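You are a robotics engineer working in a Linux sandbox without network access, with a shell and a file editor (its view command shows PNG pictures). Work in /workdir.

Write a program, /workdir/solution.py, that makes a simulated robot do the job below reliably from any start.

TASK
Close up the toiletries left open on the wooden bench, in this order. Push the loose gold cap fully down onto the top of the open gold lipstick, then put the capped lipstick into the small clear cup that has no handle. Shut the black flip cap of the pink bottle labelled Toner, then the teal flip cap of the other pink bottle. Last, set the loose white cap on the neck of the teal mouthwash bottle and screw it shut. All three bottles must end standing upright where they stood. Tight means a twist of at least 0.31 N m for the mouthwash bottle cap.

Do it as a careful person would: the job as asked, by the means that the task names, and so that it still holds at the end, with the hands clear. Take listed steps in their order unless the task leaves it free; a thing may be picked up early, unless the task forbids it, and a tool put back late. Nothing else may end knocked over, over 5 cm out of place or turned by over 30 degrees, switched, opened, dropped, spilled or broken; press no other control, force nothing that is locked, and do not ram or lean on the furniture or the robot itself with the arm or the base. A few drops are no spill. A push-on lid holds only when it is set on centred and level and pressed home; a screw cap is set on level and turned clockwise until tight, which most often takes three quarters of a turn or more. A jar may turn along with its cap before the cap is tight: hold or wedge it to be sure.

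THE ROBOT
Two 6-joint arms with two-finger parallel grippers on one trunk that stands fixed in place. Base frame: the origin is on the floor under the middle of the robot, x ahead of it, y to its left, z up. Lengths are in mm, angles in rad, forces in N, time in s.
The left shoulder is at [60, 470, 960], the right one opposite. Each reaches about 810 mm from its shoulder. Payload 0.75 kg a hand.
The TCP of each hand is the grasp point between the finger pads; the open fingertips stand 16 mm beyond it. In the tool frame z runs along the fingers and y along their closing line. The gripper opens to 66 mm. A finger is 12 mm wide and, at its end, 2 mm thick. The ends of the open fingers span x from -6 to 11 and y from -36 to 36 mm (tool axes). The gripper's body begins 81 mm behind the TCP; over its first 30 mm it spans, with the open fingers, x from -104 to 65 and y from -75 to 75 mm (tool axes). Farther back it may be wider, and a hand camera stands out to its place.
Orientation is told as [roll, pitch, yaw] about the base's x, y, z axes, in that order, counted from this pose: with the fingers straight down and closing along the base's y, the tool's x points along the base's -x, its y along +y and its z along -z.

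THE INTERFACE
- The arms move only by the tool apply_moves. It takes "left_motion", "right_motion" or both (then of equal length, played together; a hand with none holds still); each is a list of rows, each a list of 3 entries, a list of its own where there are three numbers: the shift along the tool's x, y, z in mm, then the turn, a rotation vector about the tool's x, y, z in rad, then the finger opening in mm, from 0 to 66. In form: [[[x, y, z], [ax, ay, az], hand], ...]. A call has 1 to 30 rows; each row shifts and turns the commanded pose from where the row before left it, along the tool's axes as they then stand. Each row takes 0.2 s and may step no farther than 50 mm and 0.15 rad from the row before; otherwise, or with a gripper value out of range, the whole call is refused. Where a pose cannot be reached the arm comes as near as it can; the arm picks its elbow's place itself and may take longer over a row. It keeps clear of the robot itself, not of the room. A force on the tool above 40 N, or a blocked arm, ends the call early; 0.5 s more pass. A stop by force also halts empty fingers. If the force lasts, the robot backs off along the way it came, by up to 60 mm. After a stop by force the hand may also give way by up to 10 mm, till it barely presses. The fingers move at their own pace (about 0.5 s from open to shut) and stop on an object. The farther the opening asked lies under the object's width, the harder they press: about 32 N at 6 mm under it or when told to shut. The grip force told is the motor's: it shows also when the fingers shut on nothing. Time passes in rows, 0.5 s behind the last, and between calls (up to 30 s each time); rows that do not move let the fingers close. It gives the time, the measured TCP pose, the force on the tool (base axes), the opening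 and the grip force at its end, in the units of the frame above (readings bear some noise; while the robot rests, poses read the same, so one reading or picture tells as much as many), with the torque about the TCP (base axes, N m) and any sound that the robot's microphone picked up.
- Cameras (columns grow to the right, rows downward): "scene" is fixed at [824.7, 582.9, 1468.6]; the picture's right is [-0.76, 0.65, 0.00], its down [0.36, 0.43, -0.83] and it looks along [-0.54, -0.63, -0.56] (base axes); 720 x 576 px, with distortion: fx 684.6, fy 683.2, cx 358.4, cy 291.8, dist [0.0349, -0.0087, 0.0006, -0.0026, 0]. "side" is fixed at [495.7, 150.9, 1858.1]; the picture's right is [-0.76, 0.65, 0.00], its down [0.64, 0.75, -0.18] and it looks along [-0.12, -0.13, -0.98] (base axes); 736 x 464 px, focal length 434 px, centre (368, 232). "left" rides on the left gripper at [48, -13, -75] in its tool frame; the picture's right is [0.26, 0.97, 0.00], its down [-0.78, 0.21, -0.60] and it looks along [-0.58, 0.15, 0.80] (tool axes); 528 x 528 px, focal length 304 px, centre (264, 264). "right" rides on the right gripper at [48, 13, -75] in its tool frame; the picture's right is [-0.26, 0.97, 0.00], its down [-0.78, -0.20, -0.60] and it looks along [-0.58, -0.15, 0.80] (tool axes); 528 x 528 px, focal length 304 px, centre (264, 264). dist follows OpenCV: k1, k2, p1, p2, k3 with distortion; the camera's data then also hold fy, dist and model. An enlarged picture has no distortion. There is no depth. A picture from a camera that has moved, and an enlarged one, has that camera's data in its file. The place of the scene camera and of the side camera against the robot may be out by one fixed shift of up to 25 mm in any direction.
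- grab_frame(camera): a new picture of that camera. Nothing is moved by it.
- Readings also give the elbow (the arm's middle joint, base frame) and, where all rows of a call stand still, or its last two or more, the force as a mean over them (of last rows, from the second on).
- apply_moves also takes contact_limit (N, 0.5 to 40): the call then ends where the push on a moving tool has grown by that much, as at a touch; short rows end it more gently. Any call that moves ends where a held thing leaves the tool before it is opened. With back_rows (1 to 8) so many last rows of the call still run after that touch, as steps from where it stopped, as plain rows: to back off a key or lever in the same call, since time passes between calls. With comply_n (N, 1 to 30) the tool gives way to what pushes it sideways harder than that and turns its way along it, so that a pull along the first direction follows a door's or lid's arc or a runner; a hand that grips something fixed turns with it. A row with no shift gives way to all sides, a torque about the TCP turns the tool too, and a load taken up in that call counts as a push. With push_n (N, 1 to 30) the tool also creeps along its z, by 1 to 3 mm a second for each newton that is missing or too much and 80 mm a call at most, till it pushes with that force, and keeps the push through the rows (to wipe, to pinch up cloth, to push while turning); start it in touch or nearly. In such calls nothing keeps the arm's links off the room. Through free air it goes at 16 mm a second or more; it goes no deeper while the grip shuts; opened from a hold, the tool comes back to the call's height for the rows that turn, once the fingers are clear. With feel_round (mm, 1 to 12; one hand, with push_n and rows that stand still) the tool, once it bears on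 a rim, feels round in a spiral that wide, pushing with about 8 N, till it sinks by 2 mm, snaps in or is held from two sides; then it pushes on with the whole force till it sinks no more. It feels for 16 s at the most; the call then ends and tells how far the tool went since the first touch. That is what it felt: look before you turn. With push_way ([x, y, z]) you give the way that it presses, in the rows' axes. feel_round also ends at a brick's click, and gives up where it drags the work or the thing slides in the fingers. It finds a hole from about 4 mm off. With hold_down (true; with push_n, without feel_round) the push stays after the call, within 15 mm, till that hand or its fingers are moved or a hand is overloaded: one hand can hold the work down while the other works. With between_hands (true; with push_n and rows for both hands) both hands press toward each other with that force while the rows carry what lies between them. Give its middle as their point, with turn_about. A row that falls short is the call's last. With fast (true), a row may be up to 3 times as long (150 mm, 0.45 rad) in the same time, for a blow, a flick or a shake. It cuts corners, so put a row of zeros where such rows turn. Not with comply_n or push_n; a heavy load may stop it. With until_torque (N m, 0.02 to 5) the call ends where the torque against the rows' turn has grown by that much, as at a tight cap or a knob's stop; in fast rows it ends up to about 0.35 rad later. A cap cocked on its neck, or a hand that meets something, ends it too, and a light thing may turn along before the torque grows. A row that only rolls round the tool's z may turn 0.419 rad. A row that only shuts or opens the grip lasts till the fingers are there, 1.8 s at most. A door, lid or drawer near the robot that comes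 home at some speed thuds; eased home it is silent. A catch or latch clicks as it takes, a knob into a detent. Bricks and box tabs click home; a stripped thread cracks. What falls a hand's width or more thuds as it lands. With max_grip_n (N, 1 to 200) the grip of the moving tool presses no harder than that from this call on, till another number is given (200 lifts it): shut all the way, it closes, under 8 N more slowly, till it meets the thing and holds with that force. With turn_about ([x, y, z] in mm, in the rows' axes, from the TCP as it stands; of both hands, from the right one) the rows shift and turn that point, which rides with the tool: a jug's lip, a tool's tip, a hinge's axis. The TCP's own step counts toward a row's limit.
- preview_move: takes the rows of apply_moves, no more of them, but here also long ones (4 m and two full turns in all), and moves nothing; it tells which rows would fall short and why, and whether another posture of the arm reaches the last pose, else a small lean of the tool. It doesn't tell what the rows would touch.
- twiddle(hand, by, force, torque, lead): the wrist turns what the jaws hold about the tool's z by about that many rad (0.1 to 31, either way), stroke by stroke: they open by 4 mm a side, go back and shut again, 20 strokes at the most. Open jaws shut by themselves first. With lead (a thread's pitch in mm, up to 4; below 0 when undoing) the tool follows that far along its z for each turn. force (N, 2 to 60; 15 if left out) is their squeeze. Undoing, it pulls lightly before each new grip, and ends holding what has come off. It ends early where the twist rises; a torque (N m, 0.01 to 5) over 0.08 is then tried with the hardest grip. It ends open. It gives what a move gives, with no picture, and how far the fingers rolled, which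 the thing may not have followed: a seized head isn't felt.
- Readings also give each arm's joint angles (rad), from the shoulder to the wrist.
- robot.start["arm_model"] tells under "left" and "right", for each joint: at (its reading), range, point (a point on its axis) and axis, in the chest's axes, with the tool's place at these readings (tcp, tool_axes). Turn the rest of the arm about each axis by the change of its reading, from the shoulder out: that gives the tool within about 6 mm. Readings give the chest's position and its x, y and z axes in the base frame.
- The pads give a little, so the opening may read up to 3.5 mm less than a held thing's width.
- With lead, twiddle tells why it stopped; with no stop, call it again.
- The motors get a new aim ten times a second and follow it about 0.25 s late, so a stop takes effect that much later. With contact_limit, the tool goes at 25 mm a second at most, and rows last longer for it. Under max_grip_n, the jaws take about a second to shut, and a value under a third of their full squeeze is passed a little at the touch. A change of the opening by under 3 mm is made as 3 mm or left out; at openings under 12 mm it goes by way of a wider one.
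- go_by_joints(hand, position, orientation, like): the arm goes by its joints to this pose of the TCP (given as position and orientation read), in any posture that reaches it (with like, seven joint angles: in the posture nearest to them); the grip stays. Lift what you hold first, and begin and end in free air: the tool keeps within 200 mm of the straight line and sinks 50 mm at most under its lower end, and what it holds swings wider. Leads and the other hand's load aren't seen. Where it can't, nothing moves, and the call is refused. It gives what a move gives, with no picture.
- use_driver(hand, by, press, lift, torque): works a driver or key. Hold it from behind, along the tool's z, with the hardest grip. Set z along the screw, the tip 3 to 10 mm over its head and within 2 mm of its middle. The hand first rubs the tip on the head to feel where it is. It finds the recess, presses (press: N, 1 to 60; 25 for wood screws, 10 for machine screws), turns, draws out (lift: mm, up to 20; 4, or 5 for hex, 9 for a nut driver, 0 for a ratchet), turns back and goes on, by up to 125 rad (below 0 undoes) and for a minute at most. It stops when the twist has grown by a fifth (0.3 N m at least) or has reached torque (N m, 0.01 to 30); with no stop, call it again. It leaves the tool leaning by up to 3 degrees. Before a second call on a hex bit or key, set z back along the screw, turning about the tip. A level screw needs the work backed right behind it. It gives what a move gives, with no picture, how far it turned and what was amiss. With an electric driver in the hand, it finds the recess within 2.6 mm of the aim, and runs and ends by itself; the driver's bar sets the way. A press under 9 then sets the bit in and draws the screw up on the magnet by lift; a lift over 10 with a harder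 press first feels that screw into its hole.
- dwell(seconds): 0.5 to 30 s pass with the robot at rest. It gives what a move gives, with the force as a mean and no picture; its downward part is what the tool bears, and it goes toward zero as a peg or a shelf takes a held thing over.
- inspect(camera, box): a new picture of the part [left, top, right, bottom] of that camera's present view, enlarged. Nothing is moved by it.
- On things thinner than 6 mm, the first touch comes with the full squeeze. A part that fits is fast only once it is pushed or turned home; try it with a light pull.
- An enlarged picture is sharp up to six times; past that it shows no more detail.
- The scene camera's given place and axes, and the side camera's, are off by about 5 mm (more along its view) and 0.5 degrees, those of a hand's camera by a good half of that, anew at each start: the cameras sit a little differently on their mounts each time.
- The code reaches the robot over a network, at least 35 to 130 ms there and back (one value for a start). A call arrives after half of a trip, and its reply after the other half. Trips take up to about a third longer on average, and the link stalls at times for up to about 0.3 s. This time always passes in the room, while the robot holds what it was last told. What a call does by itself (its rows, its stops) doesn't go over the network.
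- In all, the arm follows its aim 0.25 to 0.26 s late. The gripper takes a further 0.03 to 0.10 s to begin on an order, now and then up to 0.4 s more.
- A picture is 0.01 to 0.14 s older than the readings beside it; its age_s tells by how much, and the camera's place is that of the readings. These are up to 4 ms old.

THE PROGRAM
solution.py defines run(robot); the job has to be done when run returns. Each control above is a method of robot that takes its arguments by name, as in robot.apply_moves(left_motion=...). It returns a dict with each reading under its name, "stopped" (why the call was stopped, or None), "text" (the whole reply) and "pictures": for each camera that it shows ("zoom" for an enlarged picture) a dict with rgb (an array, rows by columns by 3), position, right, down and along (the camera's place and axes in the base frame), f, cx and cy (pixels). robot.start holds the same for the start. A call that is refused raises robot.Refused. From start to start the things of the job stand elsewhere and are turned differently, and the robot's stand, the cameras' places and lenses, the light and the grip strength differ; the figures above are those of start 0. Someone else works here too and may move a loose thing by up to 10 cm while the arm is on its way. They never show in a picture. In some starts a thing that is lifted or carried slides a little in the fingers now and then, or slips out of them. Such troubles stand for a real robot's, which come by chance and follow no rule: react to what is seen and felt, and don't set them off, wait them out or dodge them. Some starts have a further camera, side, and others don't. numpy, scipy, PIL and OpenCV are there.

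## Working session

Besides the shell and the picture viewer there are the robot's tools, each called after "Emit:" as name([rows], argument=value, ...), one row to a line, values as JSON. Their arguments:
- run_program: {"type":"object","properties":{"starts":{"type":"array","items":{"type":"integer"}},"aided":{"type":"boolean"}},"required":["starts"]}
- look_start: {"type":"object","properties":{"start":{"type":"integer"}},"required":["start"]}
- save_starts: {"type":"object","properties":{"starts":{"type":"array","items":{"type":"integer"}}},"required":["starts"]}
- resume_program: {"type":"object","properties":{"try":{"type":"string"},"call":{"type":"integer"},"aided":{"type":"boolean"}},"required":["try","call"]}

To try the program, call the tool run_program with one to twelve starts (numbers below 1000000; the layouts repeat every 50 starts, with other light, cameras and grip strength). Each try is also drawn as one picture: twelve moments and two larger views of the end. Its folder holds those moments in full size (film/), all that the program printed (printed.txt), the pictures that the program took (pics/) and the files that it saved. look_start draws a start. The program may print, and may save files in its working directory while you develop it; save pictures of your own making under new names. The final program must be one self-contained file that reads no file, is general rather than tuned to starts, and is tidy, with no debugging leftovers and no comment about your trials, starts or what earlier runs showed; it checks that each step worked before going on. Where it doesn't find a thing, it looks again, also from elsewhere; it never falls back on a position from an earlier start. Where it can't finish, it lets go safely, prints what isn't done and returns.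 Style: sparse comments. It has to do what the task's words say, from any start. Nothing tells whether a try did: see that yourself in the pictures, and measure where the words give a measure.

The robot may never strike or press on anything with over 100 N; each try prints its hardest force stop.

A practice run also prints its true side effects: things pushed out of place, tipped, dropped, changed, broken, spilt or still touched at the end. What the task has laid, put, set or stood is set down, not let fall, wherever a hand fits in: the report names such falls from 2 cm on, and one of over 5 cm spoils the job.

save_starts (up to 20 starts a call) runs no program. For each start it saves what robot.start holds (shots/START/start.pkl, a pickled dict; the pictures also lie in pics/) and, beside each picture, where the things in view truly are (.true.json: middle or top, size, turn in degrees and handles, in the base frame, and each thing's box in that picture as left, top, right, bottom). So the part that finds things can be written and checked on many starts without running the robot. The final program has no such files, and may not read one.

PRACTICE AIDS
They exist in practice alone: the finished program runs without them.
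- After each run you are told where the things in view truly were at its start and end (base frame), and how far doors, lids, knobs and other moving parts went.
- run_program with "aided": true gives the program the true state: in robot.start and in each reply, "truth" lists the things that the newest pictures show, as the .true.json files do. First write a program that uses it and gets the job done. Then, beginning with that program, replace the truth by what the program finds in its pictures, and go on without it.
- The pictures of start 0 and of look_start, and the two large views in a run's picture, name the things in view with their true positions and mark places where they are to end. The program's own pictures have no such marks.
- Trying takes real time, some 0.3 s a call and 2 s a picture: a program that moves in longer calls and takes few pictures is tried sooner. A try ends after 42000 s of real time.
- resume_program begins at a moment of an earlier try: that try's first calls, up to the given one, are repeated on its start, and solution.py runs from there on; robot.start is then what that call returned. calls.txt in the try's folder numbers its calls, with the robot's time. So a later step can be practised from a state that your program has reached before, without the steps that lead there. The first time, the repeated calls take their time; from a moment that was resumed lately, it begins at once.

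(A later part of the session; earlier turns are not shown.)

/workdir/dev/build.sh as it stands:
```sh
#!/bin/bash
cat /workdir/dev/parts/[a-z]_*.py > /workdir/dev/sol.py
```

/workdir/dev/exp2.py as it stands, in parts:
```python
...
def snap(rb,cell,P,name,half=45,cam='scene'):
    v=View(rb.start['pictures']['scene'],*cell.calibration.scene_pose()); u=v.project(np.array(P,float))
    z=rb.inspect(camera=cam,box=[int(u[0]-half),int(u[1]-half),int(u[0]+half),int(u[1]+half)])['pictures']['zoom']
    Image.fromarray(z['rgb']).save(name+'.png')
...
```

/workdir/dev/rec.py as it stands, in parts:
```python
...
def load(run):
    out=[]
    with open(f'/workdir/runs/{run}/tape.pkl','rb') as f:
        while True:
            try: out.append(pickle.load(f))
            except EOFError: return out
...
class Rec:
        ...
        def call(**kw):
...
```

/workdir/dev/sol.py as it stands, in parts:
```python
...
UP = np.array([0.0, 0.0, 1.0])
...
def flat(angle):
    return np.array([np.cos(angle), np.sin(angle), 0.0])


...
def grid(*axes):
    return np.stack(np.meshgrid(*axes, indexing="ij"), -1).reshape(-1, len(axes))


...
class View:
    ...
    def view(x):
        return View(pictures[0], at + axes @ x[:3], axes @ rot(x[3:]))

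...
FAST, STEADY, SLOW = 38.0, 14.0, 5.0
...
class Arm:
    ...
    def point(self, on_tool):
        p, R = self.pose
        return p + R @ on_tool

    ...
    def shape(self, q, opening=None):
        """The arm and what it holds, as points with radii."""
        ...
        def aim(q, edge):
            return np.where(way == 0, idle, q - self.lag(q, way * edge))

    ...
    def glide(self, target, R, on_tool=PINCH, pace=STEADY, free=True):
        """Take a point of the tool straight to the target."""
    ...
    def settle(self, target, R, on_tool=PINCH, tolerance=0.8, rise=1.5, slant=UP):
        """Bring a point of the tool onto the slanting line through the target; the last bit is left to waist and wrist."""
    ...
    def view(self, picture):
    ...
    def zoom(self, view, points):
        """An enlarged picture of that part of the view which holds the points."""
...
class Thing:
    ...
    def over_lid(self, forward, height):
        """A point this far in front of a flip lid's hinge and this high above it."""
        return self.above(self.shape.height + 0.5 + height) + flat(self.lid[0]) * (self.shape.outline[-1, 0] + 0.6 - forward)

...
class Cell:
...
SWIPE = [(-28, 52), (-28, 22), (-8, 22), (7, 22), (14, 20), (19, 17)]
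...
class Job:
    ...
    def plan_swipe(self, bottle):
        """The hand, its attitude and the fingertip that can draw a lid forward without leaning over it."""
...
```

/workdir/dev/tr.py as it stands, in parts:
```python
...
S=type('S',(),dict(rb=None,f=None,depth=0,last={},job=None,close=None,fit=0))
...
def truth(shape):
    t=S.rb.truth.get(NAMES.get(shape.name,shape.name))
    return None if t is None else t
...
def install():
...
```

```bash
cd /workdir/dev; mkdir -p snaps; cat > snap.py <<'E'
"""snap.py run call... : keep the job's state as it is when the given calls have returned"""
import sys,pickle,copy; sys.path.insert(0,'/workdir/dev')
from rec import *
import sol
def dump(job,run,n):
    c=job.cell; r,v=c.robot,getattr(c,'views',None); c.robot=None; c.views=[1]
    names={id(s):k for k,s in vars(sol).items() if isinstance(s,sol.Shape)}
    class P(pickle.Pickler):
        def persistent_id(s,o): return names.get(id(o))
    P(open(f'/workdir/dev/snaps/{run}_{n}.pkl','wb')).dump(job); c.robot,c.views=r,v
def restore(robot,run,n):
    class U(pickle.Unpickler):
        def persistent_load(s,k): return getattr(sol,k)
    job=U(open(f'/workdir/dev/snaps/{run}_{n}.pkl','rb')).load(); job.cell.robot=robot
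    if 'left_position' in robot.start: job.cell.take(robot.start)
    return job
if __name__=='__main__':
    run=sys.argv[1]; calls=[int(a) for a in sys.argv[2:]]
    rb=Rec(None,run,max(calls)); job=sol.Job(rb); ga=Rec.__getattr__
    # the state is kept just before the next call is made; an arm's aim is the one from before that call
    aims={}
    take=sol.Cell.take
    def t(cell,reply):
        aims.update({a.side:(a.aim.copy(),a.grip) for a in cell.arms}); return take(cell,reply)
    sol.Cell.take=t
    def g(s,name):
        if s.n in calls:
            now={a.side:(a.aim,a.grip,a.anchored) for a in job.cell.arms}
            for a in job.cell.arms: a.aim,a.grip=aims[a.side]; a.anchored=True
            dump(job,run,s.n); calls.remove(s.n)
            for a in job.cell.arms: a.aim,a.grip,a.anchored=now[a.side]
        return ga(s,name)
    Rec.__getattr__=g
    try: job.run()
    except EndOfTape: pass
E
cat > gs.sh <<'E'
#!/bin/bash
# gs.sh module run call [args] : stub that resumes from a kept state
/workdir/dev/build.sh
cat > /workdir/solution.py <<F
import sys; sys.path.insert(0,'/workdir/dev')
from rec import Rec
import snap, tr, $1
def run(robot):
    rb=Rec(robot); rb.n=$3
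    tr.S.rb=rb; tr.S.f=open('log.txt','w'); tr.install()
    $1.main(snap.restore(rb,'$2',$3),${4:-})
F
E
chmod +x gs.sh
cat > s1.py <<'E'
from tr import *
def state(b):
    T=S.rb.truth; n=b.shape.name
    return f"a {T[n+' lid']['now']} tilt {T[n].get('tilt')} c {T[n]['centre']}"
def main(job,h):
    cell=job.cell; b=job.toner; arm,R,tip=job.plan_swipe(b); across=np.cross(UP,flat(b.lid[0])); aside=-4*across*(across@R[:,2])
    print('tip',tip,R.round(2))
    arm.glide(b.over_lid(*SWIPE[0]),R,tip+[0,0,15])
    for stop in (SWIPE[0],(-28,h),(-22,h)): arm.settle(b.over_lid(*stop)+aside,R,tip,tolerance=2,rise=1.5)
    for x in range(-19,12,3):
        arm.glide(b.over_lid(x,h)+aside,R,tip,SLOW)
        v=arm.view(S.rb.grab_frame(camera=arm.side)['pictures'][arm.side])
        cv2.imwrite(f'S{x+20:02d}.jpg',arm.zoom(v,b.over_lid(0,20)+grid([-25,25],[-25,25],[-25,25])).rgb[...,::-1])
        print(x,arm.point(tip)-b.over_lid(0,0),state(b))
        if S.rb.truth[b.shape.name]['tilt']>5: break
E
python3 snap.py 027_start35 104 & python3 snap.py 027_start36 102; wait; ls -la snaps; ./gs.sh s1 027_start35 104 22
```

```text
total 18056
drwxr-xr-x 2 agent agent    4096 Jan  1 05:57 .
drwxr-xr-x 8 agent agent    4096 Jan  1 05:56 ..
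-rw-r--r-- 1 agent agent 9238795 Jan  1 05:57 027_start35_104.pkl
-rw-r--r-- 1 agent agent 9238795 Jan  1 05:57 027_start36_102.pkl
```

Emit:
resume_program(try="027_start35", call=104, aided=true)

```text
start 35: the program ran to its end; ended at 309 s after 45 calls; force stops 0; side effects: none; picture: runs/028_start35/film.png
truly, at the start (base frame, mm): lipstick middle [480.0, 19.0, 884.0], turned -108.0 degrees; rinsing cup middle [544.0, 253.0, 898.0], turned -89.0 degrees; toner bottle lid middle [613.0, 30.0, 1009.0], turned to 100.0 degrees (shut 0.0, open 150.0); cleanser bottle lid middle [546.0, -200.0, 1016.0], turned to 100.0 degrees (shut 0.0, open 150.0); mouthwash bottle middle [478.0, -105.0, 934.0], turned 70.0 degrees; mouthwash bottle cap middle [430.0, -190.0, 858.0], turned 90.0 degrees; lipstick cap middle [470.0, 220.0, 873.0], turned 90.0 degrees; cleanser bottle middle [570.0, -200.0, 924.0], turned 90.0 degrees; toner bottle middle [590.0, 30.0, 921.0], turned -90.0 degrees
truly, at the end (base frame, mm): lipstick middle [560.0, 249.0, 889.0], turned -86.0 degrees; rinsing cup middle [544.0, 253.0, 898.0], turned -89.0 degrees; toner bottle lid middle [595.0, 30.0, 1005.0], turned to 37.3 degrees (shut 0.0, open 150.0); cleanser bottle lid middle [546.0, -200.0, 1016.0], turned to 100.0 degrees (shut 0.0, open 150.0); mouthwash bottle middle [478.0, -105.0, 934.0], turned 70.0 degrees; toner bottle middle [590.0, 30.0, 921.0], turned -90.0 degrees; bath thermometer middle [635.0, 90.0, 857.0], turned -90.0 degrees; bath thermometer power button middle [635.0, 172.0, 865.0], slid to -0.0 (shut 0.0, open 2.0); nail buffer middle [660.0, -110.0, 861.0], turned 82.0 degrees; cleanser bottle middle [570.0, -200.0, 924.0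], turned 90.0 degrees; lipstick cap middle [560.0, 249.0, 906.0], turned 84.0 degrees; comb middle [740.0, -130.0, 852.0], turned 93.0 degrees; mouthwash bottle cap middle [430.0, -190.0, 858.0], turned 90.0 degrees; wax pot middle [690.0, 305.0, 890.0], turned -180.0 degrees; label printer print button middle [867.0, 45.0, 918.0], slid to -0.0 (shut 0.0, open 2.0); label printer middle [883.0, 70.0, 883.0], turned -90.0 degrees
truly, parts that move: toner bottle lid turns from 0 (shut) to 150 (open) degrees: 100 at the start, 37.3 to 100 on the way, 37.3 at the end; cleanser bottle lid turns from 0 (shut) to 150 (open) degrees: 100 at the start, 100 to 100 on the way, 100 at the end; bath thermometer power button slides from 0 (shut) to 2 (open) mm: -0 at the start, -0 to -0 on the way, -0 at the end; wax heater dial turns from 0 (shut) to 140 (open) degrees: 0 at the start, 0 to 0 on the way, 0 at the end; label printer print button slides from 0 (shut) to 2 (open) mm: -0 at the start, -0 to -0 on the way, -0 at the end; steriliser box start button slides from 0 (shut) to 2 (open) mm: -0 at the start, -0 to -0 on the way, -0 at the end; brush washer power button slides from 0 (shut) to 2 (open) mm: -0 at the start, -0 to -0 on the way, -0 at the end; ultrasonic cleaner start button slides from 0 (shut) to 2 (open) mm: -0 at the start, -0 to -0 on the way, -0 at the end
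tip [ 5.  30.  15.5] [[-0.3  0.8  0.5]
 [ 0.4  0.6 -0.7]
 [-0.8  0.  -0.5]]
-19 [17.7  3.2 18.9] a 100.0 tilt 0 c [590.0, 30.0, 921.0]
-16 [14.9  2.5 19.9] a 94.4 tilt 0 c [590.0, 30.0, 921.0]
-13 [12.7  3.1 21.6] a 88.0 tilt 0 c [590.0, 30.0, 921.0]
-10 [11.2  2.6 22.6] a 83.6 tilt 0 c [590.0, 30.0, 921.0]
-7 [ 7.3  3.7 23.2] a 75.4 tilt 0 c [590.0, 30.0, 921.0]
-4 [ 3.6  1.8 22. ] a 65.9 tilt 0 c [590.0, 30.0, 921.0]
-1 [ 1.5  3.6 21.2] a 60.8 tilt 0 c [590.0, 30.0, 921.0]
2 [-2.6  2.4 21.4] a 52.1 tilt 0 c [590.0, 30.0, 921.0]
5 [-5.2  1.8 20.3] a 46.0 tilt 0 c [590.0, 30.0, 921.0]
8 [-8.4  0.7 23.1] a 42.7 tilt 0 c [590.0, 30.0, 921.0]
11 [-11.4   2.6  20.9] a 37.5 tilt 0 c [590.0, 30.0, 921.0]
```

```bash
cd /workdir/dev; ./gs.sh s1 027_start35 104 16
```

```text
(no output)
```

Emit:
resume_program(try="027_start35", call=104, aided=true)

```text
start 35: the program ran to its end; ended at 299 s after 40 calls; force stops 0; side effects: none; picture: runs/029_start35/film.png
truly, at the start (base frame, mm): lipstick middle [480.0, 19.0, 884.0], turned -108.0 degrees; rinsing cup middle [544.0, 253.0, 898.0], turned -89.0 degrees; toner bottle lid middle [613.0, 30.0, 1009.0], turned to 100.0 degrees (shut 0.0, open 150.0); cleanser bottle lid middle [546.0, -200.0, 1016.0], turned to 100.0 degrees (shut 0.0, open 150.0); mouthwash bottle middle [478.0, -105.0, 934.0], turned 70.0 degrees; mouthwash bottle cap middle [430.0, -190.0, 858.0], turned 90.0 degrees; lipstick cap middle [470.0, 220.0, 873.0], turned 90.0 degrees; cleanser bottle middle [570.0, -200.0, 924.0], turned 90.0 degrees; toner bottle middle [590.0, 30.0, 921.0], turned -90.0 degrees
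truly, at the end (base frame, mm): lipstick middle [560.0, 249.0, 889.0], turned -86.0 degrees; rinsing cup middle [544.0, 253.0, 898.0], turned -89.0 degrees; toner bottle lid middle [592.0, 30.0, 1002.0], turned to 24.8 degrees (shut 0.0, open 150.0); cleanser bottle lid middle [546.0, -200.0, 1016.0], turned to 100.0 degrees (shut 0.0, open 150.0); mouthwash bottle middle [478.0, -105.0, 934.0], turned 70.0 degrees; toner bottle middle [590.0, 30.0, 921.0], turned -90.0 degrees; bath thermometer middle [635.0, 90.0, 857.0], turned -90.0 degrees; bath thermometer power button middle [635.0, 172.0, 865.0], slid to -0.0 (shut 0.0, open 2.0); nail buffer middle [660.0, -110.0, 861.0], turned 82.0 degrees; cleanser bottle middle [570.0, -200.0, 924.0], turned 90.0 degrees; lipstick cap middle [560.0, 249.0, 906.0], turned 84.0 degrees; comb middle [740.0, -130.0, 852.0], turned 93.0 degrees; mouthwash bottle cap middle [430.0, -190.0, 858.0], turned 90.0 degrees; wax pot middle [690.0, 305.0, 890.0], turned -180.0 degrees; label printer print button middle [867.0, 45.0, 918.0], slid to -0.0 (shut 0.0, open 2.0); label printer middle [883.0, 70.0, 883.0], turned -90.0 degrees
truly, parts that move: toner bottle lid turns from 0 (shut) to 150 (open) degrees: 100 at the start, 24.8 to 100 on the way, 24.8 at the end; cleanser bottle lid turns from 0 (shut) to 150 (open) degrees: 100 at the start, 100 to 100 on the way, 100 at the end; bath thermometer power button slides from 0 (shut) to 2 (open) mm: -0 at the start, -0 to -0 on the way, -0 at the end; label printer print button slides from 0 (shut) to 2 (open) mm: -0 at the start, -0 to -0 on the way, -0 at the end; wax heater dial turns from 0 (shut) to 140 (open) degrees: 0 at the start, 0 to 0 on the way, 0 at the end
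tip [ 5.  30.  15.5] [[-0.3  0.8  0.5]
 [ 0.4  0.6 -0.7]
 [-0.8  0.  -0.5]]
-19 [18.2  3.1 14.9] a 100.0 tilt 0 c [590.0, 30.0, 921.0]
-16 [16.3  2.8 13. ] a 99.1 tilt 0 c [590.0, 30.0, 921.0]
-13 [12.5  3.2 17.1] a 85.9 tilt 0 c [590.0, 30.0, 921.0]
-10 [10.9  4.3 17.3] a 81.6 tilt 0 c [590.0, 30.0, 921.0]
-7 [ 6.7  2.4 14.9] a 64.5 tilt 0 c [590.0, 30.0, 921.0]
-4 [ 3.7  1.2 16.8] a 57.8 tilt 0 c [590.0, 30.0, 921.0]
-1 [-0.3  1.7 17.2] a 49.7 tilt 0 c [590.0, 30.0, 921.0]
2 [-2.8  1.9 16.8] a 43.6 tilt 0 c [590.0, 30.0, 921.0]
5 [-5.3  0.5 16.9] a 38.5 tilt 0 c [590.0, 30.0, 921.0]
8 [-7.3  2.6 17. ] a 32.2 tilt 0 c [590.0, 30.0, 921.0]
11 [-10.9   1.   15.9] a 24.8 tilt 0 c [590.0, 30.0, 921.0]
```

```bash
cd /workdir/dev; cat > s2.py <<'E'
from tr import *
def state(b):
    T=S.rb.truth; n=b.shape.name
    return f"a {T[n+' lid']['now']} tilt {T[n].get('tilt')} c {T[n]['centre']}"
def main(job,paths):
    cell=job.cell; b=job.toner; arm,R,tip=job.plan_swipe(b); across=np.cross(UP,flat(b.lid[0])); aside=-4*across*(across@R[:,2])
    arm.glide(b.over_lid(*SWIPE[0]),R,tip+[0,0,15])
    arm.settle(b.over_lid(*SWIPE[0])+aside,R,tip,tolerance=3,rise=3)
    for path in paths:
        arm.settle(b.over_lid(*path[0])+aside,R,tip,tolerance=3,rise=3)
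        print('from',arm.point(tip)-b.over_lid(0,0))
        for stop in path[1:]:
            arm.glide(b.over_lid(*stop)+aside,R,tip,SLOW)
            S.rb.grab_frame(camera=arm.side)
            print(stop,arm.point(tip)-b.over_lid(0,0),state(b))
E
./gs.sh s2 027_start35 104 "[[(-28,24),(-8,16),(7,18),(14,18),(19,17),(7,22),(-24,22)],[(-28,16),(-4,27),(7,23),(14,20),(19,17),(7,22),(-20,26)]]"
```

```text
(no output)
```

Emit:
resume_program(try="027_start35", call=104, aided=true)

```text
start 35: the program ran to its end; ended at 308 s after 31 calls; force stops 0; side effects: none; picture: runs/030_start35/film.png
truly, at the start (base frame, mm): lipstick middle [480.0, 19.0, 884.0], turned -108.0 degrees; rinsing cup middle [544.0, 253.0, 898.0], turned -89.0 degrees; toner bottle lid middle [613.0, 30.0, 1009.0], turned to 100.0 degrees (shut 0.0, open 150.0); cleanser bottle lid middle [546.0, -200.0, 1016.0], turned to 100.0 degrees (shut 0.0, open 150.0); mouthwash bottle middle [478.0, -105.0, 934.0], turned 70.0 degrees; mouthwash bottle cap middle [430.0, -190.0, 858.0], turned 90.0 degrees; lipstick cap middle [470.0, 220.0, 873.0], turned 90.0 degrees; cleanser bottle middle [570.0, -200.0, 924.0], turned 90.0 degrees; toner bottle middle [590.0, 30.0, 921.0], turned -90.0 degrees
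truly, at the end (base frame, mm): lipstick middle [560.0, 249.0, 889.0], turned -86.0 degrees; rinsing cup middle [544.0, 253.0, 898.0], turned -89.0 degrees; toner bottle lid middle [592.0, 30.0, 1002.0], turned to 22.3 degrees (shut 0.0, open 150.0); cleanser bottle lid middle [546.0, -200.0, 1016.0], turned to 100.0 degrees (shut 0.0, open 150.0); mouthwash bottle middle [478.0, -105.0, 934.0], turned 70.0 degrees; toner bottle middle [590.0, 30.0, 921.0], turned -90.0 degrees; bath thermometer middle [635.0, 90.0, 857.0], turned -90.0 degrees; bath thermometer power button middle [635.0, 172.0, 865.0], slid to -0.0 (shut 0.0, open 2.0); nail buffer middle [660.0, -110.0, 861.0], turned 82.0 degrees; cleanser bottle middle [570.0, -200.0, 924.0], turned 90.0 degrees; lipstick cap middle [560.0, 249.0, 906.0], turned 84.0 degrees; comb middle [740.0, -130.0, 852.0], turned 93.0 degrees; label printer print button middle [867.0, 45.0, 918.0], slid to -0.0 (shut 0.0, open 2.0); wax pot middle [690.0, 305.0, 890.0], turned -180.0 degrees; mouthwash bottle cap middle [430.0, -190.0, 858.0], turned 90.0 degrees; label printer middle [883.0, 70.0, 883.0], turned -90.0 degrees
truly, parts that move: toner bottle lid turns from 0 (shut) to 150 (open) degrees: 100 at the start, 22.3 to 100 on the way, 22.3 at the end; cleanser bottle lid turns from 0 (shut) to 150 (open) degrees: 100 at the start, 100 to 100 on the way, 100 at the end; bath thermometer power button slides from 0 (shut) to 2 (open) mm: -0 at the start, -0 to -0 on the way, -0 at the end; label printer print button slides from 0 (shut) to 2 (open) mm: -0 at the start, -0 to -0 on the way, -0 at the end; wax heater dial turns from 0 (shut) to 140 (open) degrees: 0 at the start, 0 to 0 on the way, 0 at the end;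 steriliser box start button slides from 0 (shut) to 2 (open) mm: -0 at the start, -0 to -0 on the way, -0 at the end
from [27.   3.6 21.9]
(-8, 16) [ 8.1  4.  14.7] a 91.7 tilt 2 c [588.0, 30.0, 922.0]
(7, 18) [-6.7  2.1 15.8] a 73.6 tilt 6 c [583.0, 29.0, 922.0]
(14, 18) [-13.2   1.6  17.6] a 73.5 tilt 8 c [580.0, 28.0, 923.0]
(19, 17) [-19.    1.7  17.8] a 73.0 tilt 10 c [578.0, 28.0, 923.0]
(7, 22) [-6.5  2.8 19.1] a 66.4 tilt 4 c [585.0, 29.0, 922.0]
(-24, 22) [23.6  3.2 21.5] a 53.1 tilt 0 c [590.0, 30.0, 921.0]
from [26.7  3.  14.2]
(-4, 27) [ 4.2  3.  28.8] a 53.1 tilt 0 c [590.0, 30.0, 921.0]
(7, 23) [-7.7  1.9 22.8] a 47.1 tilt 0 c [590.0, 30.0, 921.0]
(14, 20) [-13.3   2.5  20.4] a 32.7 tilt 0 c [590.0, 30.0, 921.0]
(19, 17) [-18.6   2.4  18.2] a 22.3 tilt 0 c [590.0, 30.0, 921.0]
(7, 22) [-7.8  1.5 23.1] a 22.3 tilt 0 c [590.0, 30.0, 921.0]
(-20, 26) [20.4  5.1 26.6] a 22.3 tilt 0 c [590.0, 30.0, 921.0]
```

```bash
cd /workdir/dev; ./gs.sh s2 027_start35 104 "[[(-28,15),(-4,27),(7,24),(14,20),(19,17),(7,23),(-20,27)]]"
```

```text
(no output)
```

Emit:
resume_program(try="027_start35", call=104, aided=true)

```text
start 35: the program ran to its end; ended at 287 s after 16 calls; force stops 0; side effects: none; picture: runs/031_start35/film.png
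truly, at the start (base frame, mm): lipstick middle [480.0, 19.0, 884.0], turned -108.0 degrees; rinsing cup middle [544.0, 253.0, 898.0], turned -89.0 degrees; toner bottle lid middle [613.0, 30.0, 1009.0], turned to 100.0 degrees (shut 0.0, open 150.0); cleanser bottle lid middle [546.0, -200.0, 1016.0], turned to 100.0 degrees (shut 0.0, open 150.0); mouthwash bottle middle [478.0, -105.0, 934.0], turned 70.0 degrees; mouthwash bottle cap middle [430.0, -190.0, 858.0], turned 90.0 degrees; lipstick cap middle [470.0, 220.0, 873.0], turned 90.0 degrees; cleanser bottle middle [570.0, -200.0, 924.0], turned 90.0 degrees; toner bottle middle [590.0, 30.0, 921.0], turned -90.0 degrees
truly, at the end (base frame, mm): lipstick middle [560.0, 249.0, 889.0], turned -86.0 degrees; rinsing cup middle [544.0, 253.0, 898.0], turned -89.0 degrees; toner bottle lid middle [591.0, 30.0, 1000.0], turned to 16.8 degrees (shut 0.0, open 150.0); cleanser bottle lid middle [546.0, -200.0, 1016.0], turned to 100.0 degrees (shut 0.0, open 150.0); mouthwash bottle middle [478.0, -105.0, 934.0], turned 70.0 degrees; toner bottle middle [590.0, 30.0, 921.0], turned -90.0 degrees; bath thermometer middle [635.0, 90.0, 857.0], turned -90.0 degrees; bath thermometer power button middle [635.0, 172.0, 865.0], slid to -0.0 (shut 0.0, open 2.0); nail buffer middle [660.0, -110.0, 861.0], turned 82.0 degrees; cleanser bottle middle [570.0, -200.0, 924.0], turned 90.0 degrees; lipstick cap middle [560.0, 249.0, 906.0], turned 84.0 degrees; comb middle [740.0, -130.0, 852.0], turned 93.0 degrees; label printer print button middle [867.0, 45.0, 918.0], slid to -0.0 (shut 0.0, open 2.0); wax pot middle [690.0, 305.0, 890.0], turned -180.0 degrees; mouthwash bottle cap middle [430.0, -190.0, 858.0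], turned 90.0 degrees; label printer middle [883.0, 70.0, 883.0], turned -90.0 degrees
truly, parts that move: toner bottle lid turns from 0 (shut) to 150 (open) degrees: 100 at the start, 16.8 to 100 on the way, 16.8 at the end; cleanser bottle lid turns from 0 (shut) to 150 (open) degrees: 100 at the start, 100 to 100 on the way, 100 at the end; bath thermometer power button slides from 0 (shut) to 2 (open) mm: -0 at the start, -0 to -0 on the way, -0 at the end; label printer print button slides from 0 (shut) to 2 (open) mm: -0 at the start, -0 to -0 on the way, -0 at the end; wax heater dial turns from 0 (shut) to 140 (open) degrees: 0 at the start, 0 to 0 on the way, 0 at the end; steriliser box start button slides from 0 (shut) to 2 (open) mm: -0 at the start, -0 to -0 on the way, -0 at the end
from [27.1  2.7 13.8]
(-4, 27) [ 4.6  3.4 24.8] a 72.3 tilt 0 c [590.0, 30.0, 921.0]
(7, 24) [-7.4  3.6 23.4] a 49.1 tilt 0 c [590.0, 30.0, 921.0]
(14, 20) [-14.4   1.8  16.7] a 23.3 tilt 0 c [590.0, 30.0, 921.0]
(19, 17) [-19.   2.  17.] a 16.8 tilt 0 c [590.0, 30.0, 921.0]
(7, 23) [-7.   1.5 20.2] a 16.8 tilt 0 c [590.0, 30.0, 921.0]
(-20, 27) [19.8  3.5 24.7] a 16.8 tilt 0 c [590.0, 30.0, 921.0]
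```

```bash
cd /workdir/dev; ./gs.sh s2 027_start36 102 "[[(-28,15),(-4,27),(7,24),(14,20),(19,17),(7,23),(-20,27)]]"
```

```text
(no output)
```

Emit:
resume_program(try="027_start36", call=102, aided=true)

```text
start 36: the program ran to its end; ended at 247 s after 15 calls; force stops 0; side effects: none; picture: runs/032_start36/film.png
truly, at the start (base frame, mm): lipstick middle [343.0, 176.0, 884.0], turned 55.0 degrees; rinsing cup middle [385.0, 330.0, 898.0], turned 24.0 degrees; toner bottle lid middle [563.0, -20.0, 1009.0], turned to 100.0 degrees (shut 0.0, open 150.0); cleanser bottle lid middle [496.0, -250.0, 1016.0], turned to 100.0 degrees (shut 0.0, open 150.0); mouthwash bottle middle [429.0, -104.0, 934.0], turned 86.0 degrees; lipstick cap middle [420.0, 170.0, 873.0], turned 90.0 degrees; mouthwash bottle cap middle [380.0, -240.0, 858.0], turned 90.0 degrees; cleanser bottle middle [520.0, -250.0, 924.0], turned 90.0 degrees; toner bottle middle [540.0, -20.0, 921.0], turned -90.0 degrees; bath thermometer power button middle [585.0, 122.0, 865.0], slid to -0.0 (shut 0.0, open 2.0); bath thermometer middle [585.0, 40.0, 857.0], turned -90.0 degrees; nail buffer middle [610.0, -160.0, 861.0], turned 82.0 degrees
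truly, at the end (base frame, mm): lipstick middle [384.0, 330.0, 889.0], turned 78.0 degrees; rinsing cup middle [385.0, 330.0, 898.0], turned 24.0 degrees; toner bottle lid middle [541.0, -20.0, 1000.0], turned to 17.1 degrees (shut 0.0, open 150.0); cleanser bottle lid middle [496.0, -250.0, 1016.0], turned to 100.0 degrees (shut 0.0, open 150.0); mouthwash bottle middle [429.0, -104.0, 934.0], turned 86.0 degrees; toner bottle middle [540.0, -20.0, 921.0], turned -90.0 degrees; bath thermometer middle [585.0, 40.0, 857.0], turned -90.0 degrees; bath thermometer power button middle [585.0, 122.0, 865.0], slid to -0.0 (shut 0.0, open 2.0); nail buffer middle [610.0, -160.0, 861.0], turned 82.0 degrees; cleanser bottle middle [520.0, -250.0, 924.0], turned 90.0 degrees; comb middle [690.0, -180.0, 852.0], turned 93.0 degrees; label printer print button middle [817.0, -5.0, 918.0], slid to -0.0 (shut 0.0, open 2.0); wax pot middle [640.0, 255.0, 890.0], turned -180.0 degrees; mouthwash bottle cap middle [380.0, -240.0, 858.0], turned 90.0 degrees; label printer middle [833.0, 20.0, 883.0], turned -90.0 degrees; steriliser box start button middle [785.0, -240.0, 892.0], slid to -0.0 (shut 0.0, open 2.0)
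truly, parts that move: toner bottle lid turns from 0 (shut) to 150 (open) degrees: 100 at the start, 17.1 to 100 on the way, 17.1 at the end; cleanser bottle lid turns from 0 (shut) to 150 (open) degrees: 100 at the start, 100 to 100 on the way, 100 at the end; bath thermometer power button slides from 0 (shut) to 2 (open) mm: -0 at the start, -0 to -0 on the way, -0 at the end; wax heater dial turns from 0 (shut) to 140 (open) degrees: 0 at the start, 0 to 0 on the way, 0 at the end; label printer print button slides from 0 (shut) to 2 (open) mm: -0 at the start, -0 to -0 on the way, -0 at the end; steriliser box start button slides from 0 (shut) to 2 (open) mm: -0 at the start, -0 to -0 on the way, -0 at the end; brush washer power button slides from 0 (shut) to 2 (open) mm: -0 at the start, -0 to -0 on the way, -0 at the end; steriliser box lid turns from 0 (shut) to 105 (open) degrees: -0 at the start, -0 to -0 on the way, -0 at the end
from [28.2  3.7 17.2]
(-4, 27) [ 5.3  2.7 23.7] a 74.3 tilt 0 c [540.0, -20.0, 921.0]
(7, 24) [-6.8  2.  21.7] a 45.8 tilt 0 c [540.0, -20.0, 921.0]
(14, 20) [-13.9   3.2  18.9] a 28.9 tilt 0 c [540.0, -20.0, 921.0]
(19, 17) [-19.7   2.9  16.3] a 17.1 tilt 0 c [540.0, -20.0, 921.0]
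(7, 23) [-5.   5.6 20.8] a 17.1 tilt 0 c [540.0, -20.0, 921.0]
(-20, 27) [21.7  4.2 25.3] a 17.1 tilt 0 c [540.0, -20.0, 921.0]
```

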